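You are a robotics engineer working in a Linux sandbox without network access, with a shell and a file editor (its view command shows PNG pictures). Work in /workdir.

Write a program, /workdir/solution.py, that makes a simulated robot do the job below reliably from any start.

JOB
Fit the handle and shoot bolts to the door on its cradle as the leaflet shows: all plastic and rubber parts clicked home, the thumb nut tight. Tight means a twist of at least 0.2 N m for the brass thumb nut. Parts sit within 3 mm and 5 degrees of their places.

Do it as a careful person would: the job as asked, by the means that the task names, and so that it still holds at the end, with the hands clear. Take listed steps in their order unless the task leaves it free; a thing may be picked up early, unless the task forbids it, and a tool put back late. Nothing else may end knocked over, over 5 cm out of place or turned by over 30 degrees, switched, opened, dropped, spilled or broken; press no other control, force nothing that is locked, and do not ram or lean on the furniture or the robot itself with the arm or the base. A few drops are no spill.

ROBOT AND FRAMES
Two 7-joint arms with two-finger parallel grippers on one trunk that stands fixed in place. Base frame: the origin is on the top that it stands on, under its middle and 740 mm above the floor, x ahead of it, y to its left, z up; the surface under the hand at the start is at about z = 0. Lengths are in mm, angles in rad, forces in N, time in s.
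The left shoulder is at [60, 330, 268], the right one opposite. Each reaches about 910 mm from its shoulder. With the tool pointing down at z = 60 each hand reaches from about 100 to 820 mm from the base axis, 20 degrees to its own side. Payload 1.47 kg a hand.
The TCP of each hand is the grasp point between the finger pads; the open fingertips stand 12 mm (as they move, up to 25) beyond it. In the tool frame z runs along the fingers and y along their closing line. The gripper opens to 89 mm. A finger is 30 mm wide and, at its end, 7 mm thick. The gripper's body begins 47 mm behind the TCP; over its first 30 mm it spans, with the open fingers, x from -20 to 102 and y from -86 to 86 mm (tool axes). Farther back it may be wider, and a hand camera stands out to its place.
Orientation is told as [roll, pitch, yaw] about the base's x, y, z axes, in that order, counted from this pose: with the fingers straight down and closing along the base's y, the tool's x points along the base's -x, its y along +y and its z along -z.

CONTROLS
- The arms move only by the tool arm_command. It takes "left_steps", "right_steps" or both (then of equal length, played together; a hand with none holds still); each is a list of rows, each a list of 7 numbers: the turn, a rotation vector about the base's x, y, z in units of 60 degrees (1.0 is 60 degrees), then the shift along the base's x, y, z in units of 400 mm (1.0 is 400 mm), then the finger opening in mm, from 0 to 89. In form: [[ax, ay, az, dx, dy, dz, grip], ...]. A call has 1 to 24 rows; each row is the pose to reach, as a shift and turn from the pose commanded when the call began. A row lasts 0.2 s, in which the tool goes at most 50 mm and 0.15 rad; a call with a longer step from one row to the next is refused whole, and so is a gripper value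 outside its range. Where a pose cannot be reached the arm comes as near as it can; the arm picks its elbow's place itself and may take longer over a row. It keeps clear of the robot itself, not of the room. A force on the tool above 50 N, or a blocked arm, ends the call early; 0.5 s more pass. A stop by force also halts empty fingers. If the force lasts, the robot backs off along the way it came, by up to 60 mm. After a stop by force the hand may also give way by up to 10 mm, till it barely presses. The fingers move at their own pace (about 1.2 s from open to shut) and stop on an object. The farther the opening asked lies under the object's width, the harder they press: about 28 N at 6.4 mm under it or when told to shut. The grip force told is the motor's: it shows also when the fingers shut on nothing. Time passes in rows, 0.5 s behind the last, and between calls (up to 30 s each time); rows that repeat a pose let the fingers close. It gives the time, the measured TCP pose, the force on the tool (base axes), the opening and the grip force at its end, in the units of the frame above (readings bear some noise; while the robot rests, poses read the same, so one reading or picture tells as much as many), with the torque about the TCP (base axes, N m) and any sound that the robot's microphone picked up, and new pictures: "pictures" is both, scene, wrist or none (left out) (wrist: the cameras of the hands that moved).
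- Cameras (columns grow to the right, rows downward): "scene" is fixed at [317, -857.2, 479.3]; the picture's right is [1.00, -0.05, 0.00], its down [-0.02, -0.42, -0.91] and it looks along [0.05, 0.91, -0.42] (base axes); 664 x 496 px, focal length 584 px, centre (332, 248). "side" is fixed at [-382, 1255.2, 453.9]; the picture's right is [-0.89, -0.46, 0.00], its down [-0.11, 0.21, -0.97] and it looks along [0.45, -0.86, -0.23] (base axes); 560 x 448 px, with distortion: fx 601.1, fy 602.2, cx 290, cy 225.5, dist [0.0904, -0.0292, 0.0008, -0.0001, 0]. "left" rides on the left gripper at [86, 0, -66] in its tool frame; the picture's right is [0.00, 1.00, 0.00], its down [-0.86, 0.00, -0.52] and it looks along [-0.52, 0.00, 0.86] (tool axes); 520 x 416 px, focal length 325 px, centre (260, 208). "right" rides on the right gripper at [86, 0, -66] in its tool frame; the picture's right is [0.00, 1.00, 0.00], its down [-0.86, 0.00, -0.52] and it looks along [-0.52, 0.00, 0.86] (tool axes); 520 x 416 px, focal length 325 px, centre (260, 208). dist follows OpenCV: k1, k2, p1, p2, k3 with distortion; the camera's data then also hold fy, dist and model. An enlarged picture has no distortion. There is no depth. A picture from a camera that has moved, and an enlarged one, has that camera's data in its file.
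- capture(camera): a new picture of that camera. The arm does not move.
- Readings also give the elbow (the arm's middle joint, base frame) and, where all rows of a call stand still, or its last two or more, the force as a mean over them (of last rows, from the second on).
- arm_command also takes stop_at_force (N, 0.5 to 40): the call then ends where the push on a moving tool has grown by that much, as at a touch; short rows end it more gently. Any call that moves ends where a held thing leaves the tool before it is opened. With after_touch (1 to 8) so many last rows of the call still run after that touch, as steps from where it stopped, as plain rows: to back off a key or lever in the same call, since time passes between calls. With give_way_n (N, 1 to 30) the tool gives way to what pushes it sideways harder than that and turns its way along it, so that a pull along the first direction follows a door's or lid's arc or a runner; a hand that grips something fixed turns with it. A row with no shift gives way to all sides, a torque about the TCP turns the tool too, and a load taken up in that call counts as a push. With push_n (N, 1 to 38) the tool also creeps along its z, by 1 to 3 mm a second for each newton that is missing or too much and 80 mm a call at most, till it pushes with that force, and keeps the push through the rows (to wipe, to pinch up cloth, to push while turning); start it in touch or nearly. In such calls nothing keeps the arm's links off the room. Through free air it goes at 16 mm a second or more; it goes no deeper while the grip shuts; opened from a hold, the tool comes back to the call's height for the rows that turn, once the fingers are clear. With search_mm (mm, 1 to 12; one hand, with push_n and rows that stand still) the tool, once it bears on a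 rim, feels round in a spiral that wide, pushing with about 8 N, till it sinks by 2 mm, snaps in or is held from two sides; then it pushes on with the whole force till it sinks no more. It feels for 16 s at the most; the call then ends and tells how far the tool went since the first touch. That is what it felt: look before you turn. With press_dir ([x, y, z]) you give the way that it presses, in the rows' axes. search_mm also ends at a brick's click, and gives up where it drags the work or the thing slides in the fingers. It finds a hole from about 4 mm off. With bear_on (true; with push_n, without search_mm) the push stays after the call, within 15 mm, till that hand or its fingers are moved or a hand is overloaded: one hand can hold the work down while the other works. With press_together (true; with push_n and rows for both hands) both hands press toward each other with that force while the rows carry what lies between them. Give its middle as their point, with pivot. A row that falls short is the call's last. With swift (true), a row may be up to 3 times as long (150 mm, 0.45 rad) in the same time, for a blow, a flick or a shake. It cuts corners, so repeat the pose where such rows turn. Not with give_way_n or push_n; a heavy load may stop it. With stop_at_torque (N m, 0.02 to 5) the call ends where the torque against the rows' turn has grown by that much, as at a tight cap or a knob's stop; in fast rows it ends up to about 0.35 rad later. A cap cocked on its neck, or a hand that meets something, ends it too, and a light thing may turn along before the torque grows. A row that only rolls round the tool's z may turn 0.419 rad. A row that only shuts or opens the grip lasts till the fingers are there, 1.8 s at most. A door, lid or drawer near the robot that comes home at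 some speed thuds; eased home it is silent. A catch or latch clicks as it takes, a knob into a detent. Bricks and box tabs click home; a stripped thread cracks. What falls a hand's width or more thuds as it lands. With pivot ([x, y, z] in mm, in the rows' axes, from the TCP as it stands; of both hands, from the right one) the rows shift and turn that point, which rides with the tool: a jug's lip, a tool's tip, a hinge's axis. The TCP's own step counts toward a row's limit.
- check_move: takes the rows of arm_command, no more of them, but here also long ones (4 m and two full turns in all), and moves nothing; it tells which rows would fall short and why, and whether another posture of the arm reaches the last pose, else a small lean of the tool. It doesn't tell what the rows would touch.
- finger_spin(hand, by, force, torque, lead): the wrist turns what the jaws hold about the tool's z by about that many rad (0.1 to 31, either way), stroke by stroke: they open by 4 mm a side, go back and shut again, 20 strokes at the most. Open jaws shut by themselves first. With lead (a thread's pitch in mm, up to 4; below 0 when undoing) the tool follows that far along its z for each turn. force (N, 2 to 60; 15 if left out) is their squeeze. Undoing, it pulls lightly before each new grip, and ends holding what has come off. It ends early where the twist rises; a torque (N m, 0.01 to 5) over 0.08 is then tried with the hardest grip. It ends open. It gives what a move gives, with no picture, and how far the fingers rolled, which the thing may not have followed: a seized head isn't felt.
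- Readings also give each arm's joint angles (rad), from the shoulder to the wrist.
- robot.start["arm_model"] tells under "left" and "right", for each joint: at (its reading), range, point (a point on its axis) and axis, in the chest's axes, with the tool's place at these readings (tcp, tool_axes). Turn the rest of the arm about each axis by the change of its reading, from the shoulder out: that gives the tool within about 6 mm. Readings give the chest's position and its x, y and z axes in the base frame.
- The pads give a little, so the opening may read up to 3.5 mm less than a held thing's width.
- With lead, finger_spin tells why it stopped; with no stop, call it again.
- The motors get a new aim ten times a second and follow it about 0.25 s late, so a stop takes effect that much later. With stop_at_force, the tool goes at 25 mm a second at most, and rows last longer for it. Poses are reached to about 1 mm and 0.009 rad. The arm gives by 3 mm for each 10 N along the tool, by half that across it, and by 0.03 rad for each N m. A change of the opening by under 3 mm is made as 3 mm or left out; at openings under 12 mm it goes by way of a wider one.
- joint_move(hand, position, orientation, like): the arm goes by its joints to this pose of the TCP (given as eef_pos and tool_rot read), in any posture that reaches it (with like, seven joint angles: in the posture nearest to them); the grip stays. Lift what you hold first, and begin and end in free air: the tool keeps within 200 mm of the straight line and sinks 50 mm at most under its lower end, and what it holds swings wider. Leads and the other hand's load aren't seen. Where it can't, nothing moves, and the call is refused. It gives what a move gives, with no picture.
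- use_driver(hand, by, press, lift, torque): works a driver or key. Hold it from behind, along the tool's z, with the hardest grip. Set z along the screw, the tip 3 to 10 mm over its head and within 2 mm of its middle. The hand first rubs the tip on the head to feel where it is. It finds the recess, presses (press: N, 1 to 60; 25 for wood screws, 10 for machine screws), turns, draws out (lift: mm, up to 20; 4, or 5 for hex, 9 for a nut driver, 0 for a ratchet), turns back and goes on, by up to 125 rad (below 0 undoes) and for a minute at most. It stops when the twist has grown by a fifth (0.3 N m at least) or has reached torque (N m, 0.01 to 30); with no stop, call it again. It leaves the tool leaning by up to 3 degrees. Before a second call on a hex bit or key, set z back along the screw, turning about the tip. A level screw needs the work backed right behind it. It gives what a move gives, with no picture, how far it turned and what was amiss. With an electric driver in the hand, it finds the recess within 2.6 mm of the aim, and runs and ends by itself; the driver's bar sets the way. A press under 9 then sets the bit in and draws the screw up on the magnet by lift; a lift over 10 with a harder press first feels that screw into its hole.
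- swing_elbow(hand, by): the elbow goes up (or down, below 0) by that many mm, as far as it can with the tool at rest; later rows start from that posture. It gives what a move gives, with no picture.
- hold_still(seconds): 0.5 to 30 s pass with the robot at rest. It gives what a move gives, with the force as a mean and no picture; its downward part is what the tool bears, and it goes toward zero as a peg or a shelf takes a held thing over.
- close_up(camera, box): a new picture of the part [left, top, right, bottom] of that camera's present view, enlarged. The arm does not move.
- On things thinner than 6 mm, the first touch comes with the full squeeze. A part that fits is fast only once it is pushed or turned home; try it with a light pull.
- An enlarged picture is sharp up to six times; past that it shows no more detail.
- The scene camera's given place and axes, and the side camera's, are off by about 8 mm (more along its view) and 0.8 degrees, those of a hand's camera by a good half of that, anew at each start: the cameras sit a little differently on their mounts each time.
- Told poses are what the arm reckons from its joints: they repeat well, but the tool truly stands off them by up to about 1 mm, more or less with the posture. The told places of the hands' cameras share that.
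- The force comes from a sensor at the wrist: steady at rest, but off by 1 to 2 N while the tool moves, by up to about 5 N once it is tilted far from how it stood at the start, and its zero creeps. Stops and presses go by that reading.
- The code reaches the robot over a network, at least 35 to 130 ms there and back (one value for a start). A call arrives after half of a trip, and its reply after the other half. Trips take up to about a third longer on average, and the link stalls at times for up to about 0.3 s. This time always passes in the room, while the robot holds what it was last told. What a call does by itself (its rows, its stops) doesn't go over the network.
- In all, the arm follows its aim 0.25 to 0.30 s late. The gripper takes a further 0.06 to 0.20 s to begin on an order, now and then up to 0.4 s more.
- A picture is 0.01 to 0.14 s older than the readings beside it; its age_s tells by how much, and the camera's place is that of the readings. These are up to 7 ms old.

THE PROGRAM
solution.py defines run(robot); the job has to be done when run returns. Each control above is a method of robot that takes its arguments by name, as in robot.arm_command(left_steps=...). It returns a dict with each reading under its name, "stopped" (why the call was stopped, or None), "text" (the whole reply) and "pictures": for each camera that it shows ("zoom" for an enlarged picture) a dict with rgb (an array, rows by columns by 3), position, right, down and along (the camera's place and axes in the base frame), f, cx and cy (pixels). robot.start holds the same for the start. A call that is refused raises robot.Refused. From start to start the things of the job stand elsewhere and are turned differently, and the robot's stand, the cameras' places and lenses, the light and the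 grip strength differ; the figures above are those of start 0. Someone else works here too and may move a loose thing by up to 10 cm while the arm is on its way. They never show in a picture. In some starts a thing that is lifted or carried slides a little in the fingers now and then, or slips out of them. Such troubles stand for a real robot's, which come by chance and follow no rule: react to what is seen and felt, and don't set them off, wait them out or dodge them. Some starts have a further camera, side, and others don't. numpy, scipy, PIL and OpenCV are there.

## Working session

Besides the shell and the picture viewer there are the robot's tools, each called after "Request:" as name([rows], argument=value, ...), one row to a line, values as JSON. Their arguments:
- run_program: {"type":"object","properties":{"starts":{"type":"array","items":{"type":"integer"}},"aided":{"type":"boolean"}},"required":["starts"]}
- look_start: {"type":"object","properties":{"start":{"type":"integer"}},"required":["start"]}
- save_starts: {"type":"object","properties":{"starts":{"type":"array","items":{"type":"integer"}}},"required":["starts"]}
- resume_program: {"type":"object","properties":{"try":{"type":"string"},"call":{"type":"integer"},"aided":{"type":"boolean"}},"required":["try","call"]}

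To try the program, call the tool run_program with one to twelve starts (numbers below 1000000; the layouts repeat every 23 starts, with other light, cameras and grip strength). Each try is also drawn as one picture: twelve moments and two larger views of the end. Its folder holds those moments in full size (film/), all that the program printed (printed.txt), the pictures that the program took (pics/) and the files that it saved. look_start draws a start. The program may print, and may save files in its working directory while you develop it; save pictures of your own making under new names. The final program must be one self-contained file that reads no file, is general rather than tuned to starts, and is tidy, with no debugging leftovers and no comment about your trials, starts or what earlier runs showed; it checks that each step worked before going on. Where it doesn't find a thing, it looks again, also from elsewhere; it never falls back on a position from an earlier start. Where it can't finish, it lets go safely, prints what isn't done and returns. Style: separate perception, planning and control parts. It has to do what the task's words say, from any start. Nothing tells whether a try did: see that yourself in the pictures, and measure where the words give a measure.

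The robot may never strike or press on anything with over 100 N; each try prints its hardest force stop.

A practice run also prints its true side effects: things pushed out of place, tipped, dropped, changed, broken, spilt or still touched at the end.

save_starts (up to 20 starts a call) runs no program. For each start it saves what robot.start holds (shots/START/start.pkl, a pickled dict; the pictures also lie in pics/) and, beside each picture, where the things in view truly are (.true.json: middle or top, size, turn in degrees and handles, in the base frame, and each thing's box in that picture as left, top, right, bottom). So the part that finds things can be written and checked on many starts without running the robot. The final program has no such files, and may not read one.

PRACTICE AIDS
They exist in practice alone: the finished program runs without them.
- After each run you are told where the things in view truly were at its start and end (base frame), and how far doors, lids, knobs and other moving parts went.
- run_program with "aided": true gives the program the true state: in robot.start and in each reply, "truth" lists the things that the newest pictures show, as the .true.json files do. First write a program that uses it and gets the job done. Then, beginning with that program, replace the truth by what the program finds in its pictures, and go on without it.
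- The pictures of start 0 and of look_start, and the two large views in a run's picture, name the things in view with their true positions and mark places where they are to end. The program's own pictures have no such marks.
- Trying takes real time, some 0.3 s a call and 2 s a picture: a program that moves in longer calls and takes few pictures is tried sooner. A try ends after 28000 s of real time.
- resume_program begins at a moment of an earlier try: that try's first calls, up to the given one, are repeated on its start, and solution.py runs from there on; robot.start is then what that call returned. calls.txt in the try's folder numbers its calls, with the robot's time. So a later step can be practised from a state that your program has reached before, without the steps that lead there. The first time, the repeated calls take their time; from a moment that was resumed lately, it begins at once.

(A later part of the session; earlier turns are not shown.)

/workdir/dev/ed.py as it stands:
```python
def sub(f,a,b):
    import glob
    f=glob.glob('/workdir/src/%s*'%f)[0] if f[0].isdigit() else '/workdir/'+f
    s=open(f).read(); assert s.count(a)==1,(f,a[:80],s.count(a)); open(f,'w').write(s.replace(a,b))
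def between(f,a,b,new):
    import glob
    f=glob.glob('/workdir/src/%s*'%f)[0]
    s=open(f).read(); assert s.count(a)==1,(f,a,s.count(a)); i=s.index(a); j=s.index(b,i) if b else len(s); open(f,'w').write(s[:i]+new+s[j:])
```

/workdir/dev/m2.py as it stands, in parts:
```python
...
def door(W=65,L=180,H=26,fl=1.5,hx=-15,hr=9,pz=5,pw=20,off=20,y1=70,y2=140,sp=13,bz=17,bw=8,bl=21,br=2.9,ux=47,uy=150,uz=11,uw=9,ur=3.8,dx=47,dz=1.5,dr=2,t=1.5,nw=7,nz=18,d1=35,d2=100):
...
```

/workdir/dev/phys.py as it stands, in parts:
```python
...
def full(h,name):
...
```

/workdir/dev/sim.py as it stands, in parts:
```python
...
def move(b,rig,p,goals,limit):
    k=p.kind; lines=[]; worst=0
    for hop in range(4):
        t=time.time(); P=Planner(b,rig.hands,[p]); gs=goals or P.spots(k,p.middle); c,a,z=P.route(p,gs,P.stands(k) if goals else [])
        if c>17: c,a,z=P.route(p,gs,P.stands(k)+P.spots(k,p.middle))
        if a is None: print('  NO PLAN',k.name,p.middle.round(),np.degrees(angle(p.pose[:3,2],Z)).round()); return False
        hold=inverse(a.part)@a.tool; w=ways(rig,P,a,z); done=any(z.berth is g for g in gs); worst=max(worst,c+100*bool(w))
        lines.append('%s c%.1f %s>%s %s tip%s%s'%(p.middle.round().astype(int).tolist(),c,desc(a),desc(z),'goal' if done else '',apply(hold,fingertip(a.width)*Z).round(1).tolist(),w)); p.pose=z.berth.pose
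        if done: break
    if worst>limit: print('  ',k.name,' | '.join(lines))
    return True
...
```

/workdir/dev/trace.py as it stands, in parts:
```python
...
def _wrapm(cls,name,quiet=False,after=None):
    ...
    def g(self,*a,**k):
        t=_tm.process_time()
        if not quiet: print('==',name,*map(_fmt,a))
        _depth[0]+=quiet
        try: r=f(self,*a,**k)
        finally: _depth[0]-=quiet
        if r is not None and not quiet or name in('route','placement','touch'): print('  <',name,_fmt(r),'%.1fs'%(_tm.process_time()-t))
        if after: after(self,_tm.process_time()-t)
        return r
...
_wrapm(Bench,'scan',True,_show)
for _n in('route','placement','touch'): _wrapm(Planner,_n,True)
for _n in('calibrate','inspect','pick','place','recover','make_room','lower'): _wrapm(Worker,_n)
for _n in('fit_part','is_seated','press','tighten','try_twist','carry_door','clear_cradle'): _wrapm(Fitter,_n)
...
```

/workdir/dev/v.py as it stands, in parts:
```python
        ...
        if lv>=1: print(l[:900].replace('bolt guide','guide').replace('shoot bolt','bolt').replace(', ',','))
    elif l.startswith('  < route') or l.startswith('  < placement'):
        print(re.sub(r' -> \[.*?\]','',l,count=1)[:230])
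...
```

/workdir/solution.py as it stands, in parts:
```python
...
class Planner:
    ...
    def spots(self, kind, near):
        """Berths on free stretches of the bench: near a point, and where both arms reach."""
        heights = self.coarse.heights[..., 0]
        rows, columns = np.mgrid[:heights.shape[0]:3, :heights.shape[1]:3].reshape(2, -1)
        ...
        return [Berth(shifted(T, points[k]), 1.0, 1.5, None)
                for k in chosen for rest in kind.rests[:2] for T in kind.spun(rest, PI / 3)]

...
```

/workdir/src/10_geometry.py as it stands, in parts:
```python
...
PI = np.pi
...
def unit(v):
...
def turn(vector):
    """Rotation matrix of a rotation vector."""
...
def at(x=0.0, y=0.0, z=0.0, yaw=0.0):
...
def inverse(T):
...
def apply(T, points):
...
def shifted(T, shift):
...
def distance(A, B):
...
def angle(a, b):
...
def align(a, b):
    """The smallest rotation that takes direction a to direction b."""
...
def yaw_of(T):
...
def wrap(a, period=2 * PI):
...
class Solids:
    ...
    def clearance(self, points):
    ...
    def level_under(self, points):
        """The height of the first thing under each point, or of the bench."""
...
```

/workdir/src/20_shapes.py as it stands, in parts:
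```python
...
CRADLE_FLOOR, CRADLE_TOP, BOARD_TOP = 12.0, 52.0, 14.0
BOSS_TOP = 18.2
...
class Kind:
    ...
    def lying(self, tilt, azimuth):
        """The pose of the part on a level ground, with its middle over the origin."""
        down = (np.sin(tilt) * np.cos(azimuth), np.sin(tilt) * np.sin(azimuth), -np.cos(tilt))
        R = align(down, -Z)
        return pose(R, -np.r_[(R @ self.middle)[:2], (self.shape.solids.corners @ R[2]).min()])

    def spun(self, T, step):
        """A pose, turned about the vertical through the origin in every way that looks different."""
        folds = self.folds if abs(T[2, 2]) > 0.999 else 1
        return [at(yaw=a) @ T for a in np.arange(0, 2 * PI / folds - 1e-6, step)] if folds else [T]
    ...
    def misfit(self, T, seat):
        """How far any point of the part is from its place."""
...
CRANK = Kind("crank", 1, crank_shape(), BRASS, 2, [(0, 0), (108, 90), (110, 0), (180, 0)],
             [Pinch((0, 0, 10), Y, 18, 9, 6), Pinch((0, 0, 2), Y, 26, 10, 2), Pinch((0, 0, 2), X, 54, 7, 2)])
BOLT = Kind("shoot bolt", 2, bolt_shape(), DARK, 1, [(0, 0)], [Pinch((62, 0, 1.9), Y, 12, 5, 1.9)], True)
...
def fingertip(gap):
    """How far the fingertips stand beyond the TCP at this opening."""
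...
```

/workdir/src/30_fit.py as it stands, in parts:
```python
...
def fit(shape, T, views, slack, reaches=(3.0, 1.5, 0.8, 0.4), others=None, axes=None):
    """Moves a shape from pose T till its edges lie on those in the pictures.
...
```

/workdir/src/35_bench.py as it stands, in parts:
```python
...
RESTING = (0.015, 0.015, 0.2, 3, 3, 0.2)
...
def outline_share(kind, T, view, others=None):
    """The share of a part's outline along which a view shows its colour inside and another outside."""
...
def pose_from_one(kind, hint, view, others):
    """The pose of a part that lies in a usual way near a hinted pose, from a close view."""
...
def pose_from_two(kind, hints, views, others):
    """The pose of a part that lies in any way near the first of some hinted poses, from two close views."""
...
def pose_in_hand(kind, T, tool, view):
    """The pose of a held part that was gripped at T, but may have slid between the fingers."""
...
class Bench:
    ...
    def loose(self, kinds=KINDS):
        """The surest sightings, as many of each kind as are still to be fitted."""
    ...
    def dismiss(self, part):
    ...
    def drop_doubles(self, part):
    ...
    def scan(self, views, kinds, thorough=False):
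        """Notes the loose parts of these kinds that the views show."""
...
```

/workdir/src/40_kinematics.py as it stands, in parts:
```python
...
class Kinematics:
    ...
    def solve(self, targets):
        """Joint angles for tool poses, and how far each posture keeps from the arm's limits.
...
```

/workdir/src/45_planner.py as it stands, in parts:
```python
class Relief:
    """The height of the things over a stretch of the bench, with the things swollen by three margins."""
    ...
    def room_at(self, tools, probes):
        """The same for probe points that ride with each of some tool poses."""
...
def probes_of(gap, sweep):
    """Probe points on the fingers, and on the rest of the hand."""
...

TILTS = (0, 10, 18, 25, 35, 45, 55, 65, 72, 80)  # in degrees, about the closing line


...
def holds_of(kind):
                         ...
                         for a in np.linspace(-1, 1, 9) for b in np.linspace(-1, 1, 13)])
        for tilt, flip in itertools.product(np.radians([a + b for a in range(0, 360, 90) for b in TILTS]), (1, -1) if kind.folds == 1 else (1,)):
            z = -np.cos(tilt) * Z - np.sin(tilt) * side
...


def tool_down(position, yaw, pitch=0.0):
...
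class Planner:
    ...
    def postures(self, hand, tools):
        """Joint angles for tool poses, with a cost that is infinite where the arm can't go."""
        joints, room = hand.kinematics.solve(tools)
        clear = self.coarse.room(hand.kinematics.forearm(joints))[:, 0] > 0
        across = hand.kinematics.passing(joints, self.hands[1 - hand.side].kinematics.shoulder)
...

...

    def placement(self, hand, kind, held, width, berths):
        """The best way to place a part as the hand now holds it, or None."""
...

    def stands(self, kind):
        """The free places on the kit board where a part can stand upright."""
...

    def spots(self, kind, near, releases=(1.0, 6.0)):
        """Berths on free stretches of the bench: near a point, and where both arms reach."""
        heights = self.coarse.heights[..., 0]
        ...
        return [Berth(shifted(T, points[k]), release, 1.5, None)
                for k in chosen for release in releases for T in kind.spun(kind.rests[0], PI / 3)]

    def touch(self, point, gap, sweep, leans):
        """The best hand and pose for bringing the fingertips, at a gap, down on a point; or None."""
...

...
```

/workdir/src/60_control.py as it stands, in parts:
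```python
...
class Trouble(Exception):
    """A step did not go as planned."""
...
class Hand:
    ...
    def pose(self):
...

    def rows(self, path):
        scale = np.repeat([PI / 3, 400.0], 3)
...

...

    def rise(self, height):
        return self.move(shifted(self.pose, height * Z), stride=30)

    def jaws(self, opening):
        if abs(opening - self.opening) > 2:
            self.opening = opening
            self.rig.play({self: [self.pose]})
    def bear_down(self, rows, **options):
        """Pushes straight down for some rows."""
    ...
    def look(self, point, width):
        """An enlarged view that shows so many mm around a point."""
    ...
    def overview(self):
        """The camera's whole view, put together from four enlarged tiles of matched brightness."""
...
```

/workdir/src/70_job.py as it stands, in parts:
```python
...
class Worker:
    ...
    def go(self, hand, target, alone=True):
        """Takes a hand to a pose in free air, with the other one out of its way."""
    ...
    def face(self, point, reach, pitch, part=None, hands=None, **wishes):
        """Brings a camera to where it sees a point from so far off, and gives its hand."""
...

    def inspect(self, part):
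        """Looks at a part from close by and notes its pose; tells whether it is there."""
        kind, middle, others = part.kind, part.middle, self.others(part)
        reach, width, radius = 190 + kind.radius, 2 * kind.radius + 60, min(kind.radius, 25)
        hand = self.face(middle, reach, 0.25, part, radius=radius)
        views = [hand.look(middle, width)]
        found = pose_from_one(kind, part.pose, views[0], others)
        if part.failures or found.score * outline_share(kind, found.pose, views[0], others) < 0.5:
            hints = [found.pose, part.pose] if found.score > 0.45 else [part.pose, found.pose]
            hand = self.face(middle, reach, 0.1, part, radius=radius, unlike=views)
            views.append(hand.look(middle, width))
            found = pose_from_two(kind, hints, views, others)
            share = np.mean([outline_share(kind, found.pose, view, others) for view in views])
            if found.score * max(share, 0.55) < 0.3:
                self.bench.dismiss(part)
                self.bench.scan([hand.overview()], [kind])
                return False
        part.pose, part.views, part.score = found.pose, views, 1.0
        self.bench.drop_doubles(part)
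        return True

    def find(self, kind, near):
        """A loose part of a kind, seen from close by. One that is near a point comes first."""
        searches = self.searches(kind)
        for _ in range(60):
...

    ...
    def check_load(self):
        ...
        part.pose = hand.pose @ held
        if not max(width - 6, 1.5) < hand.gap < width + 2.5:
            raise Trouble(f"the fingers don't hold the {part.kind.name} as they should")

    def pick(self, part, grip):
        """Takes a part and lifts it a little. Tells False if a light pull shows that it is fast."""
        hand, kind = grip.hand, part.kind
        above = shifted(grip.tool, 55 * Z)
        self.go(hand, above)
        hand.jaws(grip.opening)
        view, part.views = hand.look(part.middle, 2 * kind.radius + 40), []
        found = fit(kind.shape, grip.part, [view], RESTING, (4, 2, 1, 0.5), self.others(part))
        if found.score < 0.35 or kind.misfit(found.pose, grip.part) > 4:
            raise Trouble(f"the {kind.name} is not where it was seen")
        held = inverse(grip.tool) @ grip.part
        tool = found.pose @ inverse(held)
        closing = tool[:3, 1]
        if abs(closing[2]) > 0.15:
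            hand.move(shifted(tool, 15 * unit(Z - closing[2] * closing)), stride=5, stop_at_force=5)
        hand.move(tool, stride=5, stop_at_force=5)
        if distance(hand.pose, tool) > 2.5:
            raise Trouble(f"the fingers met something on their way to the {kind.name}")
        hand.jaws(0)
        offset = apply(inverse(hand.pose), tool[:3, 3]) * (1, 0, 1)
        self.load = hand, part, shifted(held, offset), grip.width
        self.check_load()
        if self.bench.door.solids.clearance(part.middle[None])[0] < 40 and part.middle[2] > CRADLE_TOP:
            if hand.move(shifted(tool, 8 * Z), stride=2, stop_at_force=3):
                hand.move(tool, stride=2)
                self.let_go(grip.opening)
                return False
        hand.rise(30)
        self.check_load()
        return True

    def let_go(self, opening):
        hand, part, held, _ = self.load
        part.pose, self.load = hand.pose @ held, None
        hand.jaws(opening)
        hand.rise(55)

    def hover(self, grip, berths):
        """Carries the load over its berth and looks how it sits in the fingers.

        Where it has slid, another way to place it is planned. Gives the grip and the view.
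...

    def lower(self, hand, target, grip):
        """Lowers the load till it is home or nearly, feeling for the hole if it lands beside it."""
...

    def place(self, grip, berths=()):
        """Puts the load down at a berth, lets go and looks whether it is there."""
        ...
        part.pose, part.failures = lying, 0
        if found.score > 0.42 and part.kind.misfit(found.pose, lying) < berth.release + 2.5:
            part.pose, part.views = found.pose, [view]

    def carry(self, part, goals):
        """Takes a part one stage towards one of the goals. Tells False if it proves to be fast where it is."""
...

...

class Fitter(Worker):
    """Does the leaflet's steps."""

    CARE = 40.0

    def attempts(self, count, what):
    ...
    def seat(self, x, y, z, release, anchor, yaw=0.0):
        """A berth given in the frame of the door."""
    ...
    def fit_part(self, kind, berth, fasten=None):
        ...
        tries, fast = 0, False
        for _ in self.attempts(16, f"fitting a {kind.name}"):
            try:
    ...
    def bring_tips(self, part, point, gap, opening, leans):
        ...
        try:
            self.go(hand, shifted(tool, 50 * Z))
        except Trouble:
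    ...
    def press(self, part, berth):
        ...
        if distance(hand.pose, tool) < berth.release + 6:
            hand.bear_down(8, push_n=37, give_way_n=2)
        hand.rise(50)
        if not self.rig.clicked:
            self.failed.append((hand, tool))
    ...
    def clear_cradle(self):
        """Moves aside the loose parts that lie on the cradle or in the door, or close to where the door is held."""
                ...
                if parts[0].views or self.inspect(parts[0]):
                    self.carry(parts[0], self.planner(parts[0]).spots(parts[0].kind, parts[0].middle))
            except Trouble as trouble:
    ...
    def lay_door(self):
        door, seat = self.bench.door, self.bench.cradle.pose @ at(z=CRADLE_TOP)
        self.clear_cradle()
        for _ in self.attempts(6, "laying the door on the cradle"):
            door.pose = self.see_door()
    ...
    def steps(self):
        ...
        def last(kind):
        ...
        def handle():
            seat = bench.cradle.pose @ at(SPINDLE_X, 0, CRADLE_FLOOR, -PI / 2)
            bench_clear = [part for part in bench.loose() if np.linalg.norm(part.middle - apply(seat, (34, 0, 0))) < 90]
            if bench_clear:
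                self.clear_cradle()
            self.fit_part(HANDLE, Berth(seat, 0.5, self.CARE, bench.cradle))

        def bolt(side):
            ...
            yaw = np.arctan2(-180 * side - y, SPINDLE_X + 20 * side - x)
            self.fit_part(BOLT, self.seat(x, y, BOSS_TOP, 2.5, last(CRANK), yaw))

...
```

```bash
cd /workdir && grep -h -o "the held[^;{]*\|[a-z ]*left the tool[^;{]*" runs/020_start*/out.txt | sort | uniq -c | head; grep -h "push_n': 37" -A1 runs/020_start0/out.txt | cut -c1-330 | head -12; cat dev/build.py; cat dev/why.py
```

```text
      2  the held thing left the tool 
#149 t207.6 arm_c {'press_dir': [0, 0, -1], 'push_n': 37, 'give_way_n': 2} r 260.3,126.1,91.1 0.003,0.005,-1.565 F-0.7,-2.6,33.6 g18.0/4  {'heard': 'snap'}
#150 t208.7 arm_c  r 257.2,118.0,120.0 -0.012,-0.021,-1.565 F0.6,0.1,0.5 g14.8/0 STOP 2 (right hand): the held thing left the tool 
--
#270 t382.2 arm_c {'press_dir': [0, 0, -1], 'push_n': 37, 'give_way_n': 2} l 235.4,124.1,108.9 0.003,0.028,2.358 F-0.3,3.8,34.5 g0.0/22  {'heard': 'snap'}
#271 t383.2 arm_c  l 229.7,130.9,141.1 0.005,0.003,2.358 F0.4,-0.1,-0.3 g0.0/23  
--
#299 t422.4 arm_c {'press_dir': [0, 0, -1], 'push_n': 37, 'give_way_n': 2} l 279.5,122.5,108.8 -0.003,0.005,2.356 F-1.8,1.2,34.1 g0.0/22  {'heard': 'snap'}
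#300 t423.4 arm_c  l 272.8,128.9,140.0 -0.003,-0.016,2.356 F0.3,0.1,-0.4 g0.0/23  
--
#358 t504.2 arm_c {'press_dir': [0, 0, -1], 'push_n': 37, 'give_way_n': 2} r 279.1,56.4,107.9 -0.007,0.0,1.564 F-1.3,-2.6,35.7 g0.0/22  {'heard': 'snap', 'stops so far': '1, the hardest at 63 N'}
#359 t505.2 arm_c  r 274.7,48.5,136.9 0.007,0.021,1.565 F0.2,0.1,0.4 g0.0/23  {'stops so far': '1, the hardest at 63 N'}
--
"""build.py [--final] [extra files...]: concatenates src/*.py (+ dev extras) into solution.py"""
import glob,sys
args=[a for a in sys.argv[1:] if not a.startswith('--')]
text=''.join(open(f).read() for f in sorted(glob.glob('/workdir/src/*.py'))).rstrip()+'\n'
if '--final' not in sys.argv:
    for a in args+['dev/record.py']: text+='\n\n'+open('/workdir/'+a).read()
compile(text,'solution.py','exec')
open('/workdir/solution.py','w').write(text); print(len(text.splitlines()),'lines')
from sim import *
import cv2
ims=[];names=[]
for a in sys.argv[1:]:
    s,x,y=map(int,a.split(',')); b,R=mkbench(s); rig=Rig(R)
    p=min(b.loose(),key=lambda p:np.linalg.norm(p.middle[:2]-(x,y))); k=p.kind
    b.door.pose=b.cradle.pose@at(z=52)
    P=Planner(b,rig.hands,[p]); H=holds_of(k); o=P.options(k,H,Berth(p.pose,0,0,None),False)
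    c,g,z=P.route(p,P.spots(k,p.middle))
    print(a,k.name,'picks',len(o.keys),'min %.1f'%o.costs.min() if len(o.keys) else '', 'to spot %.1f'%c, desc(g) if g else '')
    Q=Relief(b.solids(),p.middle[:2]-110,p.middle[:2]+110,1.0,(0.1,1,2)); im=cv2.applyColorMap(np.clip(np.sqrt(Q.heights[...,0])*25,0,255).astype(np.uint8),cv2.COLORMAP_JET)[...,::-1]
    ims.append(im); names.append(a)
sheet(ims,names,6,'/tmp/a.png',(220,220),0.9)
```

```bash
cd /workdir/dev && cat > /tmp/e1.py <<'EOF'
from ed import *
sub('20','''        down = (np.sin(tilt) * np.cos(azimuth), np.sin(tilt) * np.sin(azimuth), -np.cos(tilt))
        R = align(down, -Z)
        return pose(R, -np.r_[(R @ self.middle)[:2], (self.shape.solids.corners @ R[2]).min()])
''','''        down = (np.sin(tilt) * np.cos(azimuth), np.sin(tilt) * np.sin(azimuth), -np.cos(tilt))
        return self.grounded(align(down, -Z))

    def grounded(self, R):
        """The same for a part that is turned by R."""
        return pose(R, -np.r_[(R @ self.middle)[:2], (self.shape.solids.corners @ R[2]).min()])
''')
sub('45','''TILTS = (0, 10, 18, 25, 35, 45, 55, 65, 72, 80)  # in degrees, about the closing line
''','''TILTS = np.radians([a + b for a in range(0, 360, 90) for b in (0, 10, 18, 25, 35, 45, 55, 65, 72, 80)])
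''')
sub('45','''itertools.product(np.radians([a + b for a in range(0, 360, 90) for b in TILTS]), (1, -1) if kind.folds == 1 else (1,)):''','''itertools.product(TILTS, (1, -1) if kind.folds == 1 else (1,)):''')
sub('45','''        """Joint angles for tool poses, with a cost that is infinite where the arm can't go."""
        joints, room = hand.kinematics.solve(tools)
''','''        """Joint angles for tool poses, with a cost that is infinite where the arm can't go or rise from."""
        joints, room = hand.kinematics.solve(tools)
        if (room > 0).any():
            raised = tools[room > 0] + pose(np.zeros((3, 3)), HEADROOM * Z) - pose(np.zeros((3, 3)))
            room[room > 0] = np.minimum(room[room > 0], hand.kinematics.solve(raised)[1] + 0.02)
''')
sub('45','''raised = tools[room > 0] + pose(np.zeros((3, 3)), HEADROOM * Z) - pose(np.zeros((3, 3)))''','''raised = at(z=HEADROOM) @ tools[room > 0]''')
sub('45','''TILTS = np''','''HEADROOM = 55.0  # how far above its work a hand comes and goes
TILTS = np''')
sub('45','''    def spots(self, kind, near, releases=(1.0, 6.0)):
        """Berths on free stretches of the bench: near a point, and where both arms reach."""''','''    def spots(self, part, rest=None, releases=(1.0, 6.0)):
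        """Berths on free stretches of the bench, near a part and where both arms reach.

        The part lies there in its usual way, or tilted as in a given pose.
        """
        kind, near = part.kind, part.middle
        rest = kind.rests[0] if rest is None else kind.grounded(rest[:3, :3])''')
sub('45','kind.spun(kind.rests[0], PI / 3)]','kind.spun(rest, PI / 3)]')
sub('45','''    def touch(self, point, gap, sweep, leans):''','''    def placement_aside(self, hand, part, held, width):
        """The same on a free stretch of the bench: lying in its usual way if it can, else as it is held."""
        for rest in (None, tool_down((0, 0, 0), 0) @ held, hand.pose @ held):
            grip = self.placement(hand, part.kind, held, width, self.spots(part, rest, (1, 5, 10, 18)))
            if grip:
                return grip
        return None

    def shove(self, part):
        """The best hand, first pose and shift for pushing a part with shut fingers to where it lies more freely."""
        middle, corners = part.middle, apply(part.pose, part.shape.solids.corners)
        low, high = corners[:, 2].min(), corners[:, 2].max()
        span = part.kind.radius + 170
        around, crowded = (Relief(solids, middle[:2] - span, middle[:2] + span, 1.0, (0.7, 2, 4.5))
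                           for solids in (self.solids, self.solids + part.solids))
        core = np.c_[middle[:2] + 0.6 * (corners - middle)[:, :2], np.full(len(corners), low + 2.5)]
        fingers, body = probes_of(0.0, 0.0)
        lengths, choices = np.arange(0, 131, 10), []
        for heading in np.arange(24) * PI / 12:
            ahead = turn(heading * Z) @ X
            paths = core + lengths[:, None, None] * ahead
            free = np.cumprod(around.room(paths)[:, 0] > 0).astype(bool)
            gaps = np.array([min(self.solids.clearance(path + 3 * Z).min(), 45) for path in paths])
            gains = np.where(free, gaps - gaps[0] - 0.06 * lengths, -np.inf)
            if gains.max() < 3:
                continue
            shift, tools, costs = lengths[gains.argmax()] * ahead, [], []
            for yaw, lean, aside, z in itertools.product(range(4), (0, 0.35, -0.35, 0.7, -0.7), (0, -7, 7),
                                                         (low + 2, (low + high) / 2)):
                tool = tool_down(middle + aside * np.cross(Z, ahead), heading + yaw * PI / 2, lean)
                tool = shifted(tool, (z - apply(tool, fingers)[:, 2].min()) * Z - fingertip(0) * tool[:3, 2] * (1, 1, 0))
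                front = (apply(tool, fingers[fingers[:, 2] > fingertip(0) - 20]) @ ahead).max()
                tools.append(shifted(tool, ((corners @ ahead).min() - front - 3) * ahead))
                costs.append(3 * lean ** 2 + 0.2 * abs(aside) + yaw % 2 * -1.0 + 0.2 * (z - low) - 0.3 * gains.max())
            tools, costs = np.array(tools), np.array(costs)
            for share in np.linspace(0, 1, 6):
                moved_on = pose(position=share * shift) @ tools
                room = (around if share else crowded).room_at(moved_on, fingers)
                clear = (room[:, 0] > 0.3) & (self.coarse.room_at(moved_on, body)[:, 0] > 3)
                costs += np.where(clear, 0.5 * (room[:, 1] < 0.3), np.inf)
            for hand in self.hands if np.isfinite(costs).any() else ():
                rows = np.flatnonzero(np.isfinite(costs))
                totals = costs[rows] + sum(self.postures(hand, pose(position=end) @ tools[rows])[1] for end in (0, shift))
                choices.append((totals.min(), hand, tools[rows[totals.argmin()]], shift))
        cost, *choice = min(choices, key=lambda choice: choice[0], default=[np.inf])
        return choice if np.isfinite(cost) else None

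    def touch(self, point, gap, sweep, leans):''')
sub('45','yaw % 2 * -1.0','(yaw % 2 == 0)')

# ---- control
sub('60','''    def rise(self, height):
        return self.move(shifted(self.pose, height * Z), stride=30)
''','''    def rise(self, height):
        """Goes straight up, and on where only a change of its load has stopped it."""
        top = shifted(self.pose, height * Z)
        if "left the tool" in (self.move(top, stride=30) or ""):
            self.move(top, stride=30)
''')

# ---- job
between('70','    def inspect(self, part):','    def find(self, kind, near):','''    def inspect(self, part):
        """Looks at a part from close by and notes its pose; tells whether it is there."""
        kind, middle, others = part.kind, part.middle, self.others(part)
        reach, width, radius = 190 + kind.radius, 2 * kind.radius + 60, min(kind.radius, 25)
        headings = [wrap(yaw_of(part.pose) + PI / 2, PI) + a for a in (0, PI)] if kind is BOLT else [None, None]
        hand = self.face(middle, reach, 0.25, part, radius=radius, heading=headings[0])
        views = [hand.look(middle, width)]
        found = pose_from_one(kind, part.pose, views[0], others)
        doubtful = part.failures or (kind is BOLT and middle[2] > CRADLE_TOP)
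        if doubtful or found.score * outline_share(kind, found.pose, views[0], others) < 0.5:
            hints = [found.pose, part.pose] if found.score > 0.45 else [part.pose, found.pose]
            hand = self.face(middle, reach, 0.1, part, radius=radius, unlike=views, heading=headings[1])
            views.append(hand.look(middle, width))
            found = pose_from_two(kind, hints, views, others)
            share = np.mean([outline_share(kind, found.pose, view, others) for view in views])
            if found.score * max(share, 0.55) < 0.3:
                self.bench.dismiss(part)
                self.bench.scan([hand.overview()], [kind])
                return False
        part.pose, part.views, part.score = found.pose, views, 1.0
        self.bench.drop_doubles(part)
        return True

''')
between('70','    def pick(self, part, grip):','    def lower(self','''    def pick(self, part, grip):
        """Takes a part and lifts it a little. Tells False if a light pull shows that it is fast."""
        hand, kind = grip.hand, part.kind
        self.go(hand, shifted(grip.tool, HEADROOM * Z))
        hand.jaws(grip.opening)
        view, part.views = hand.look(part.middle, 2 * kind.radius + 40), []
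        found = fit(kind.shape, grip.part, [view], RESTING, (4, 2, 1, 0.5), self.others(part))
        if found.score < 0.35 or kind.misfit(found.pose, grip.part) > 4:
            raise Trouble(f"the {kind.name} is not where it was seen")
        held = inverse(grip.tool) @ grip.part
        tool = found.pose @ inverse(held)
        closing = tool[:3, 1]
        if abs(closing[2]) > 0.15:
            hand.move(shifted(tool, 15 * unit(Z - closing[2] * closing)), stride=5, stop_at_force=5)
        hand.move(tool, stride=5, stop_at_force=5)
        if distance(hand.pose, tool) > 2.5:
            raise Trouble(f"the fingers met something on their way to the {kind.name}")
        hand.jaws(0)
        if not hand.holds(grip.width):
            hand.jaws(grip.opening)
            raise Trouble(f"the fingers did not shut on the {kind.name} as they should")
        offset = apply(inverse(hand.pose), tool[:3, 3]) * (1, 0, 1)
        self.load = hand, part, shifted(held, offset), grip.width
        if self.bench.door.solids.clearance(part.middle[None])[0] < 40 and part.middle[2] > CRADLE_TOP:
            if hand.move(shifted(tool, 8 * Z), stride=2, stop_at_force=3):
                hand.move(tool, stride=2)
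                self.let_go(grip.opening)
                return False
        hand.rise(30)
        self.check_load()
        return True

    def let_go(self, opening):
        hand, part, held, _ = self.load
        part.pose, self.load = hand.pose @ held, None
        hand.jaws(opening)
        hand.rise(HEADROOM)

    def hover(self, grip, berths):
        """Carries the load over its berth and looks how it sits in the fingers.

        Where it has slid, another way to place it is planned. Gives the grip and the view.
        """
        hand, part, held, width = self.load
        planner = self.planner(part)
        for _ in range(4):
            below = planner.coarse.room_at([grip.part], part.shape.points[::4])[0, 0]
            self.go(hand, shifted(grip.tool, (max(-below, 0) + 24) * Z))
            self.check_load()
            view = hand.look((part.middle + apply(grip.part, part.kind.middle)) / 2, 2 * part.kind.radius + 70)
            found = pose_in_hand(part.kind, part.pose, hand.pose, view)
            slid = part.kind.misfit(found.pose, part.pose) > 2.5
            held = inverse(hand.pose) @ found.pose
            self.load = hand, part, held, width
            self.check_load()
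            if not slid:
                return grip, view
            grip = (planner.placement(hand, part.kind, held, width, [grip.berth, *berths])
                    or planner.placement_aside(hand, part, held, width))
            if grip is None:
                break
        raise Trouble(f"the {part.kind.name} has slid in the fingers")

''')
sub('70','''        if not max(width - 6, 1.5) < hand.gap < width + 2.5:
''','''        if not hand.holds(width):
''')
sub('60','''    def rows(self, path):''','''    def holds(self, width):
        return max(width - 6, 1.5) < self.gap < width + 2.5

    def rows(self, path):''')
sub('70','''        if found.score > 0.42 and part.kind.misfit(found.pose, lying) < berth.release + 2.5:
            part.pose, part.views = found.pose, [view]
''','''        if found.score > 0.42 and part.kind.misfit(found.pose, lying) < min(berth.release, 6.5) + 2.5:
            part.pose, part.views = found.pose, [view] * (part.kind is not BOLT)
''')
between('70','    def carry(self, part, goals):','class Fitter(Worker):','''    def carry(self, part, goals=None):
        """Takes a part one stage towards one of the goals, or aside. Tells False if it proves to be fast."""
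        planner = self.planner(part)
        cost, first, second = planner.journey(part, goals)
        if first is None:
            part.failures += 1
            self.make_room(part, goals)
            return True
        grip = first
        try:
            if not self.pick(part, first):
                return False
            grip = second
            self.place(second, planner.stands(part.kind))
        except Trouble:
            self.failed.append((grip.hand, grip.tool))
            part.failures += 1
            self.recover(grip.hand)
            raise
        return True

    def recover(self, hand):
        """Frees a hand after trouble, setting down what it holds on a free spot."""
        hand.rise(30)
        if not self.load:
            return
        _, part, held, _ = self.load
        part.pose = hand.pose @ held
        if hand.gap < 1.5:
            self.load = None
            part.pose = shifted(part.pose, (self.others(part).level_under(part.middle) + 8 - part.middle[2]) * Z)
            return
        grip = self.planner(part).placement_aside(hand, part, held, hand.gap + 2)
        try:
            if grip:
                self.go(hand, shifted(grip.tool, 40 * Z))
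        except Trouble as trouble:
            print(trouble)
        hand.move(shifted(hand.pose, -hand.pose[2, 3] * Z), stride=5, stop_at_force=3)
        self.let_go(min(hand.gap + 12, 89))

    def shove(self, part):
        """Pushes a part to where it lies more freely; tells whether there was a way to."""
        choice = self.planner(part).shove(part)
        if choice is None:
            return False
        hand, tool, shift = choice
        try:
            self.go(hand, shifted(tool, HEADROOM * Z))
            hand.jaws(0)
            hand.reach(tool, stride=5, stop_at_force=5)
            hand.move(shifted(tool, shift + 3 * unit(shift)), stride=5, stop_at_force=6)
            part.pose = shifted(part.pose, (hand.pose - tool)[:3, 3] * (1, 1, 0))
            hand.move(shifted(hand.pose, -3 * unit(shift)))
        except Trouble:
            self.failed.append((hand, tool))
            raise
        finally:
            part.views = []
            hand.rise(HEADROOM)
        return True

    def make_room(self, part, goals):
        """Helps a part that can't be taken: by moving aside a loose part near it or its goal, or by pushing it."""
        if part.failures == 1:
            part.views = []
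            return
        places = np.array([part.middle] + [apply(goal.pose, part.kind.middle) for goal in goals or ()])
        spans = {other: np.linalg.norm(places - other.middle, axis=1).min() - other.kind.radius
                 for other in self.bench.loose() if other is not part and other.failures < 2}
        other = min(spans, key=spans.get, default=None)
        near = other is not None and spans[other] < 70
        if near and (other.views or self.inspect(other)):
            if self.planner(other).journey(other)[1]:
                self.carry(other)
                other.failures += 1
                return
            other.failures += 2
        if not self.shove(part) and not (near and self.shove(other)):
            part.views = []
            raise Trouble(f"no way was found to take the {part.kind.name}")


''')
sub('45','''    def placement(self, hand, kind, held, width, berths):''','''    def journey(self, part, goals=None):
        """The route to the goals, with as few stops tried as will do; without goals, to a free spot."""
        if goals is None:
            route = self.route(part, self.spots(part))
            return route if route[0] < 12 else self.route(part, self.spots(part) + self.spots(part, part.pose))
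        stops = self.stands(part.kind)
        route = self.route(part, goals, stops)
        for limit, rest in ((17, None), (28, part.pose)):
            if route[0] > limit:
                stops = stops + self.spots(part, rest)
                route = self.route(part, goals, stops)
        return route

    def placement(self, hand, kind, held, width, berths):''')
sub('70','CARE = 40.0','CARE = 10.0')
sub('70','self.attempts(16, f"fitting','self.attempts(24, f"fitting')
sub('70','self.go(hand, shifted(tool, 50 * Z))','self.go(hand, shifted(tool, HEADROOM * Z))')
sub('70','''            hand.bear_down(8, push_n=37, give_way_n=2)
        hand.rise(50)''','''            hand.bear_down(8, push_n=37, give_way_n=2)
            hand.bear_down(4, push_n=2, give_way_n=2)
        hand.rise(HEADROOM)''')
sub('70','''self.carry(parts[0], self.planner(parts[0]).spots(parts[0].kind, parts[0].middle))''','self.carry(parts[0])')
sub('70','''            bench_clear = [part for part in bench.loose() if np.linalg.norm(part.middle - apply(seat, (34, 0, 0))) < 90]
            if bench_clear:
                self.clear_cradle()
''','''            self.clear_cradle()
''')
sub('70','self.seat(x, y, BOSS_TOP, 2.5, last(CRANK), yaw)','self.seat(x, y, BOSS_TOP, 4, last(CRANK), yaw)')
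sub('dev/trace.py',"for _n in('route','placement','touch'): _wrapm(Planner,_n,True)","for _n in('journey','placement','touch','shove'): _wrapm(Planner,_n,True)")
sub('dev/trace.py',"name in('route','placement','touch')","name in('journey','placement','touch','shove')")
sub('dev/trace.py',"'recover','make_room','lower'","'recover','make_room','shove','lower'")
sub('dev/v.py',"l.startswith('  < route')","l.startswith('  < route') or l.startswith('  < journey')")
sub('dev/sim.py',"gs=goals or P.spots(k,p.middle); c,a,z=P.route(p,gs,P.stands(k) if goals else [])\n        if c>17: c,a,z=P.route(p,gs,P.stands(k)+P.spots(k,p.middle))\n        if a is None: print('  NO PLAN',k.name,p.middle.round(),np.degrees(angle(p.pose[:3,2],Z)).round()); return False",
"""c,a,z=P.journey(p,goals)
        if a is None:
            t=time.time(); sh=P.shove(p); print('  NO PLAN',k.name,p.middle.round(),np.degrees(angle(p.pose[:3,2],Z)).round(),'shove',sh and (sh[0].name,sh[1][:3,3].round(),round(np.degrees(angle(sh[1][:3,2],-Z))),sh[2].round()),'%.1fs'%(time.time()-t))
            if not sh: return False
            p.pose=shifted(p.pose,sh[2]); continue""")
sub('dev/sim.py',"done=any(z.berth is g for g in gs)","done=goals is None or any(z.berth is g for g in goals)")
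sub('dev/sim.py',"range(4):\n        t=","range(6):\n        t=")
sub('dev/why.py',"c,g,z=P.route(p,P.spots(k,p.middle))","c,g,z=P.journey(p)")
EOF
python /tmp/e1.py && cd .. && python dev/build.py dev/trace.py && cd dev && head -20 lib.py && (timeout 500 python sim.py 40 1 10 17 > /tmp/s1.txt 2>&1 & timeout 500 python sim.py 40 12 15 6 13 2 > /tmp/s2.txt 2>&1; wait; cat /tmp/s1.txt /tmp/s2.txt | cut -c1-250)
```

```text
Traceback (most recent call last):
  File "/tmp/e1.py", line 1, in <module>
    from ed import *
ModuleNotFoundError: No module named 'ed'
```

```bash
cd /workdir/dev && PYTHONPATH=. python /tmp/e1.py && cd .. && python dev/build.py dev/trace.py && cd dev && head -12 lib.py && (timeout 500 python sim.py 40 1 10 17 > /tmp/s1.txt 2>&1 & timeout 500 python sim.py 40 12 15 6 13 2 > /tmp/s2.txt 2>&1; wait; cat /tmp/s1.txt /tmp/s2.txt | cut -c1-250)
```

```text
2424 lines
import glob,pickle,sys,json
for _f in sorted(glob.glob('/workdir/src/*.py')): exec(compile(open(_f).read(),_f,'exec'))
sys.path.insert(0,'/workdir/dev')
from sheet import load,sheet
np.set_printoptions(precision=2,suppress=True,linewidth=170)
def draw(view,items,scale=1,others=None):
    im=cv2.resize(np.clip(view.rgb,0,255).astype(np.uint8),None,fx=scale,fy=scale,interpolation=cv2.INTER_CUBIC).copy()
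    for shape,T in items:
        P,t=edges_in_sight(shape,T,view,others)
        for u in view.project(P): cv2.circle(im,tuple(int(v) for v in ((u+.5)*scale-.5)*16),10,(0,255,0),-1,cv2.LINE_AA,4)
    return im
def tri(obs):
START 1
  NO PLAN bolt guide [ 339. -395.    7.] 90.0 shove None 0.9s
START 10
  NO PLAN bolt guide [ 589. -652.    7.] 90.0 shove ('right', array([ 620., -668.,   30.]), 20, array([-90.,   0.,   0.])) 2.5s
  NO PLAN bolt guide [ 246. -587.   10.] 180.0 shove ('right', array([ 282., -596.,   38.]), 20, array([-100.,    0.,    0.])) 1.2s
START 17
  NO PLAN clip [ 293. -101.    6.] 0.0 shove None 0.5s
START 12
  NO PLAN bolt guide [154. 114.   7.] 90.0 shove ('left', array([163.,  82.,  30.]), 20, array([-15.,  26.,   0.])) 2.7s
  NO PLAN bolt guide [139. 140.   7.] 90.0 shove None 0.2s
  NO PLAN buffer [121. -20.   8.] 90.0 shove ('right', array([114., -49.,  30.]), 20, array([5., 9., 0.])) 4.4s
START 15
  NO PLAN clip [ 603. -114.    6.] 0.0 shove None 0.1s
  NO PLAN bolt guide [85. -2.  7.] 90.0 shove None 0.3s
START 6
  NO PLAN bolt guide [175. -91.  10.] 180.0 shove ('right', array([176., -54.,  30.]), 20, array([-10., -39.,   0.])) 0.4s
  NO PLAN bolt guide [ 165. -130.   10.] 180.0 shove ('left', array([ 174., -165.,   27.]), 0, array([-18.,  68.,   0.])) 0.4s
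  NO PLAN bolt guide [147. -62.  10.] 180.0 shove None 0.2s
  NO PLAN bolt guide [ 224. -452.    7.] 90.0 shove None 0.2s
START 13
   clip [156, -236, 7] c20.8 l15° w14/21 r0.5>l0° w14/23 r5.9  tip[-0.0, -2.0, 15.0] | [436, -76, 7] c6.9 l65° w14/30 r1.5>l25° w14/23 r1.9 goal tip[0.0, 7.8, -1.9]
  NO PLAN bolt guide [ 597. -409.    7.] 90.0 shove None 0.2s
START 2
  NO PLAN shoot bolt [282. 262.  19.] 0.0 shove ('left', array([400., 262.,  44.]), 0, array([-20.,   0.,   0.])) 0.9s
  NO PLAN shoot bolt [262. 262.  19.] 0.0 shove None 0.1s
  NO PLAN buffer [ 577. -259.    8.] 90.0 shove ('right', array([ 540., -265.,   30.]), 40, array([ 61., -35.,   0.])) 0.6s
```

Request:
run_program(starts=[0,4])

```text
start 0: the program ran to its end; ended at 1530 s after 840 calls; force stops 1, the hardest at 98 N; side effects: none; picture: runs/021_start0/film.png
truly, at the start (base frame, mm): door handle middle [325.0, 511.0, 43.0], turned 21.0 degrees; loft door panel middle [448.0, 110.0, 13.0], turned -90.0 degrees; bolt crank middle [226.0, 416.0, 8.0], turned -103.0 degrees; shoot bolt middle [394.0, 435.0, 19.0], turned 0.0 degrees; shoot bolt middle [394.0, 389.0, 19.0], turned 0.0 degrees; spindle washer middle [394.0, -122.0, 23.0], turned -90.0 degrees; spindle bush middle [458.0, -162.0, 7.0], turned 166.0 degrees; push-on clip middle [297.0, -106.0, 20.0], turned 164.0 degrees; door buffer middle [116.0, 16.0, 8.0], turned 140.0 degrees; push-on clip middle [294.0, -357.0, 6.0], turned -27.0 degrees; door buffer middle [616.0, -235.0, 8.0], turned 57.0 degrees; bolt guide middle [224.0, -319.0, 7.0], turned -156.0 degrees; bolt guide middle [81.0, -98.0, 7.0], turned -98.0 degrees; bolt guide middle [424.0, -320.0, 7.0], turned -133.0 degrees; bolt guide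 middle [382.0, -269.0, 7.0], turned -118.0 degrees; brass thumb nut middle [457.0, -234.0, 7.0], turned 94.0 degrees
truly, at the end (base frame, mm): door handle middle [260.0, 93.0, 55.0], turned -90.0 degrees; loft door panel middle [279.0, 125.0, 65.0], turned -90.0 degrees; bolt crank middle [260.0, 125.0, 74.0], turned 88.0 degrees; shoot bolt middle [280.0, 29.0, 72.0], turned -90.0 degrees; shoot bolt middle [240.0, 220.0, 72.0], turned 90.0 degrees; spindle washer middle [260.0, 125.0, 83.0], turned 22.0 degrees; spindle bush middle [260.0, 125.0, 59.0], turned 161.0 degrees; push-on clip middle [280.0, 124.0, 80.0], turned -140.0 degrees; door buffer middle [321.0, 275.0, 69.0], turned -125.0 degrees; push-on clip middle [240.0, 125.0, 80.0], turned 27.0 degrees; door buffer middle [321.0, -25.0, 69.0], turned 176.0 degrees; bolt guide middle [280.0, 55.0, 73.0], turned -90.0 degrees; bolt guide middle [240.0, 195.0, 73.0], turned -90.0 degrees; bolt guide middle [240.0, 265.0, 75.0], turned 90.0 degrees; bolt guide middle [280.0, -15.0, 73.0], turned 90.0 degrees; brass thumb nut middle [260.0, 125.0, 91.0], turned 106.0 degrees

END calls 840 sim 1529.8 real 1793 cpu 127

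start 4: the program ran to its end; ended at 772 s after 538 calls; force stops 0; side effects: none; picture: runs/021_start4/film.png
truly, at the start (base frame, mm): door handle middle [465.0, -91.0, 43.0], turned -101.0 degrees; loft door panel middle [446.0, -357.0, 13.0], turned -88.0 degrees; bolt crank middle [132.0, -224.0, 8.0], turned -165.0 degrees; shoot bolt middle [310.0, -28.0, 19.0], turned 6.0 degrees; shoot bolt middle [315.0, -73.0, 19.0], turned 6.0 degrees; spindle washer middle [410.0, -636.0, 23.0], turned -90.0 degrees; spindle bush middle [525.0, -764.0, 7.0], turned -118.0 degrees; push-on clip middle [162.0, -697.0, 6.0], turned 87.0 degrees; door buffer middle [100.0, -764.0, 8.0], turned 108.0 degrees; push-on clip middle [484.0, -601.0, 6.0], turned -141.0 degrees; door buffer middle [357.0, -589.0, 8.0], turned -173.0 degrees; bolt guide middle [334.0, -826.0, 7.0], turned -52.0 degrees; bolt guide middle [414.0, -596.0, 7.0], turned 65.0 degrees; bolt guide middle [79.0, -598.0, 7.0], turned -136.0 degrees; bolt guide middle [20.0, -491.0, 7.0], turned -101.0 degrees; brass thumb nut middle [291.0, -521.0, 19.0], turned 145.0 degrees
truly, at the end (base frame, mm): door handle middle [260.0, -407.0, 55.0], turned -90.0 degrees; loft door panel middle [279.0, -375.0, 65.0], turned -90.0 degrees; bolt crank middle [261.0, -375.0, 74.0], turned 87.0 degrees; shoot bolt middle [242.0, -280.0, 72.0], turned 90.0 degrees; shoot bolt middle [242.0, -279.0, 76.0], turned 90.0 degrees; spindle washer middle [410.0, -636.0, 23.0], turned -90.0 degrees; spindle bush middle [261.0, -375.0, 60.0], turned -13.0 degrees; push-on clip middle [162.0, -697.0, 6.0], turned 87.0 degrees; door buffer middle [100.0, -764.0, 8.0], turned 108.0 degrees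; push-on clip middle [484.0, -601.0, 6.0], turned -141.0 degrees; door buffer middle [357.0, -589.0, 8.0], turned -173.0 degrees; bolt guide middle [334.0, -826.0, 7.0], turned -52.0 degrees; bolt guide middle [414.0, -596.0, 7.0], turned 65.0 degrees; bolt guide middle [79.0, -598.0, 7.0], turned -136.0 degrees; bolt guide middle [20.0, -491.0, 7.0], turned -101.0 degrees; brass thumb nut middle [220.0, -858.0, 7.0], turned 159.0 degrees

END calls 538 sim 772.2 real 789 cpu 129
```

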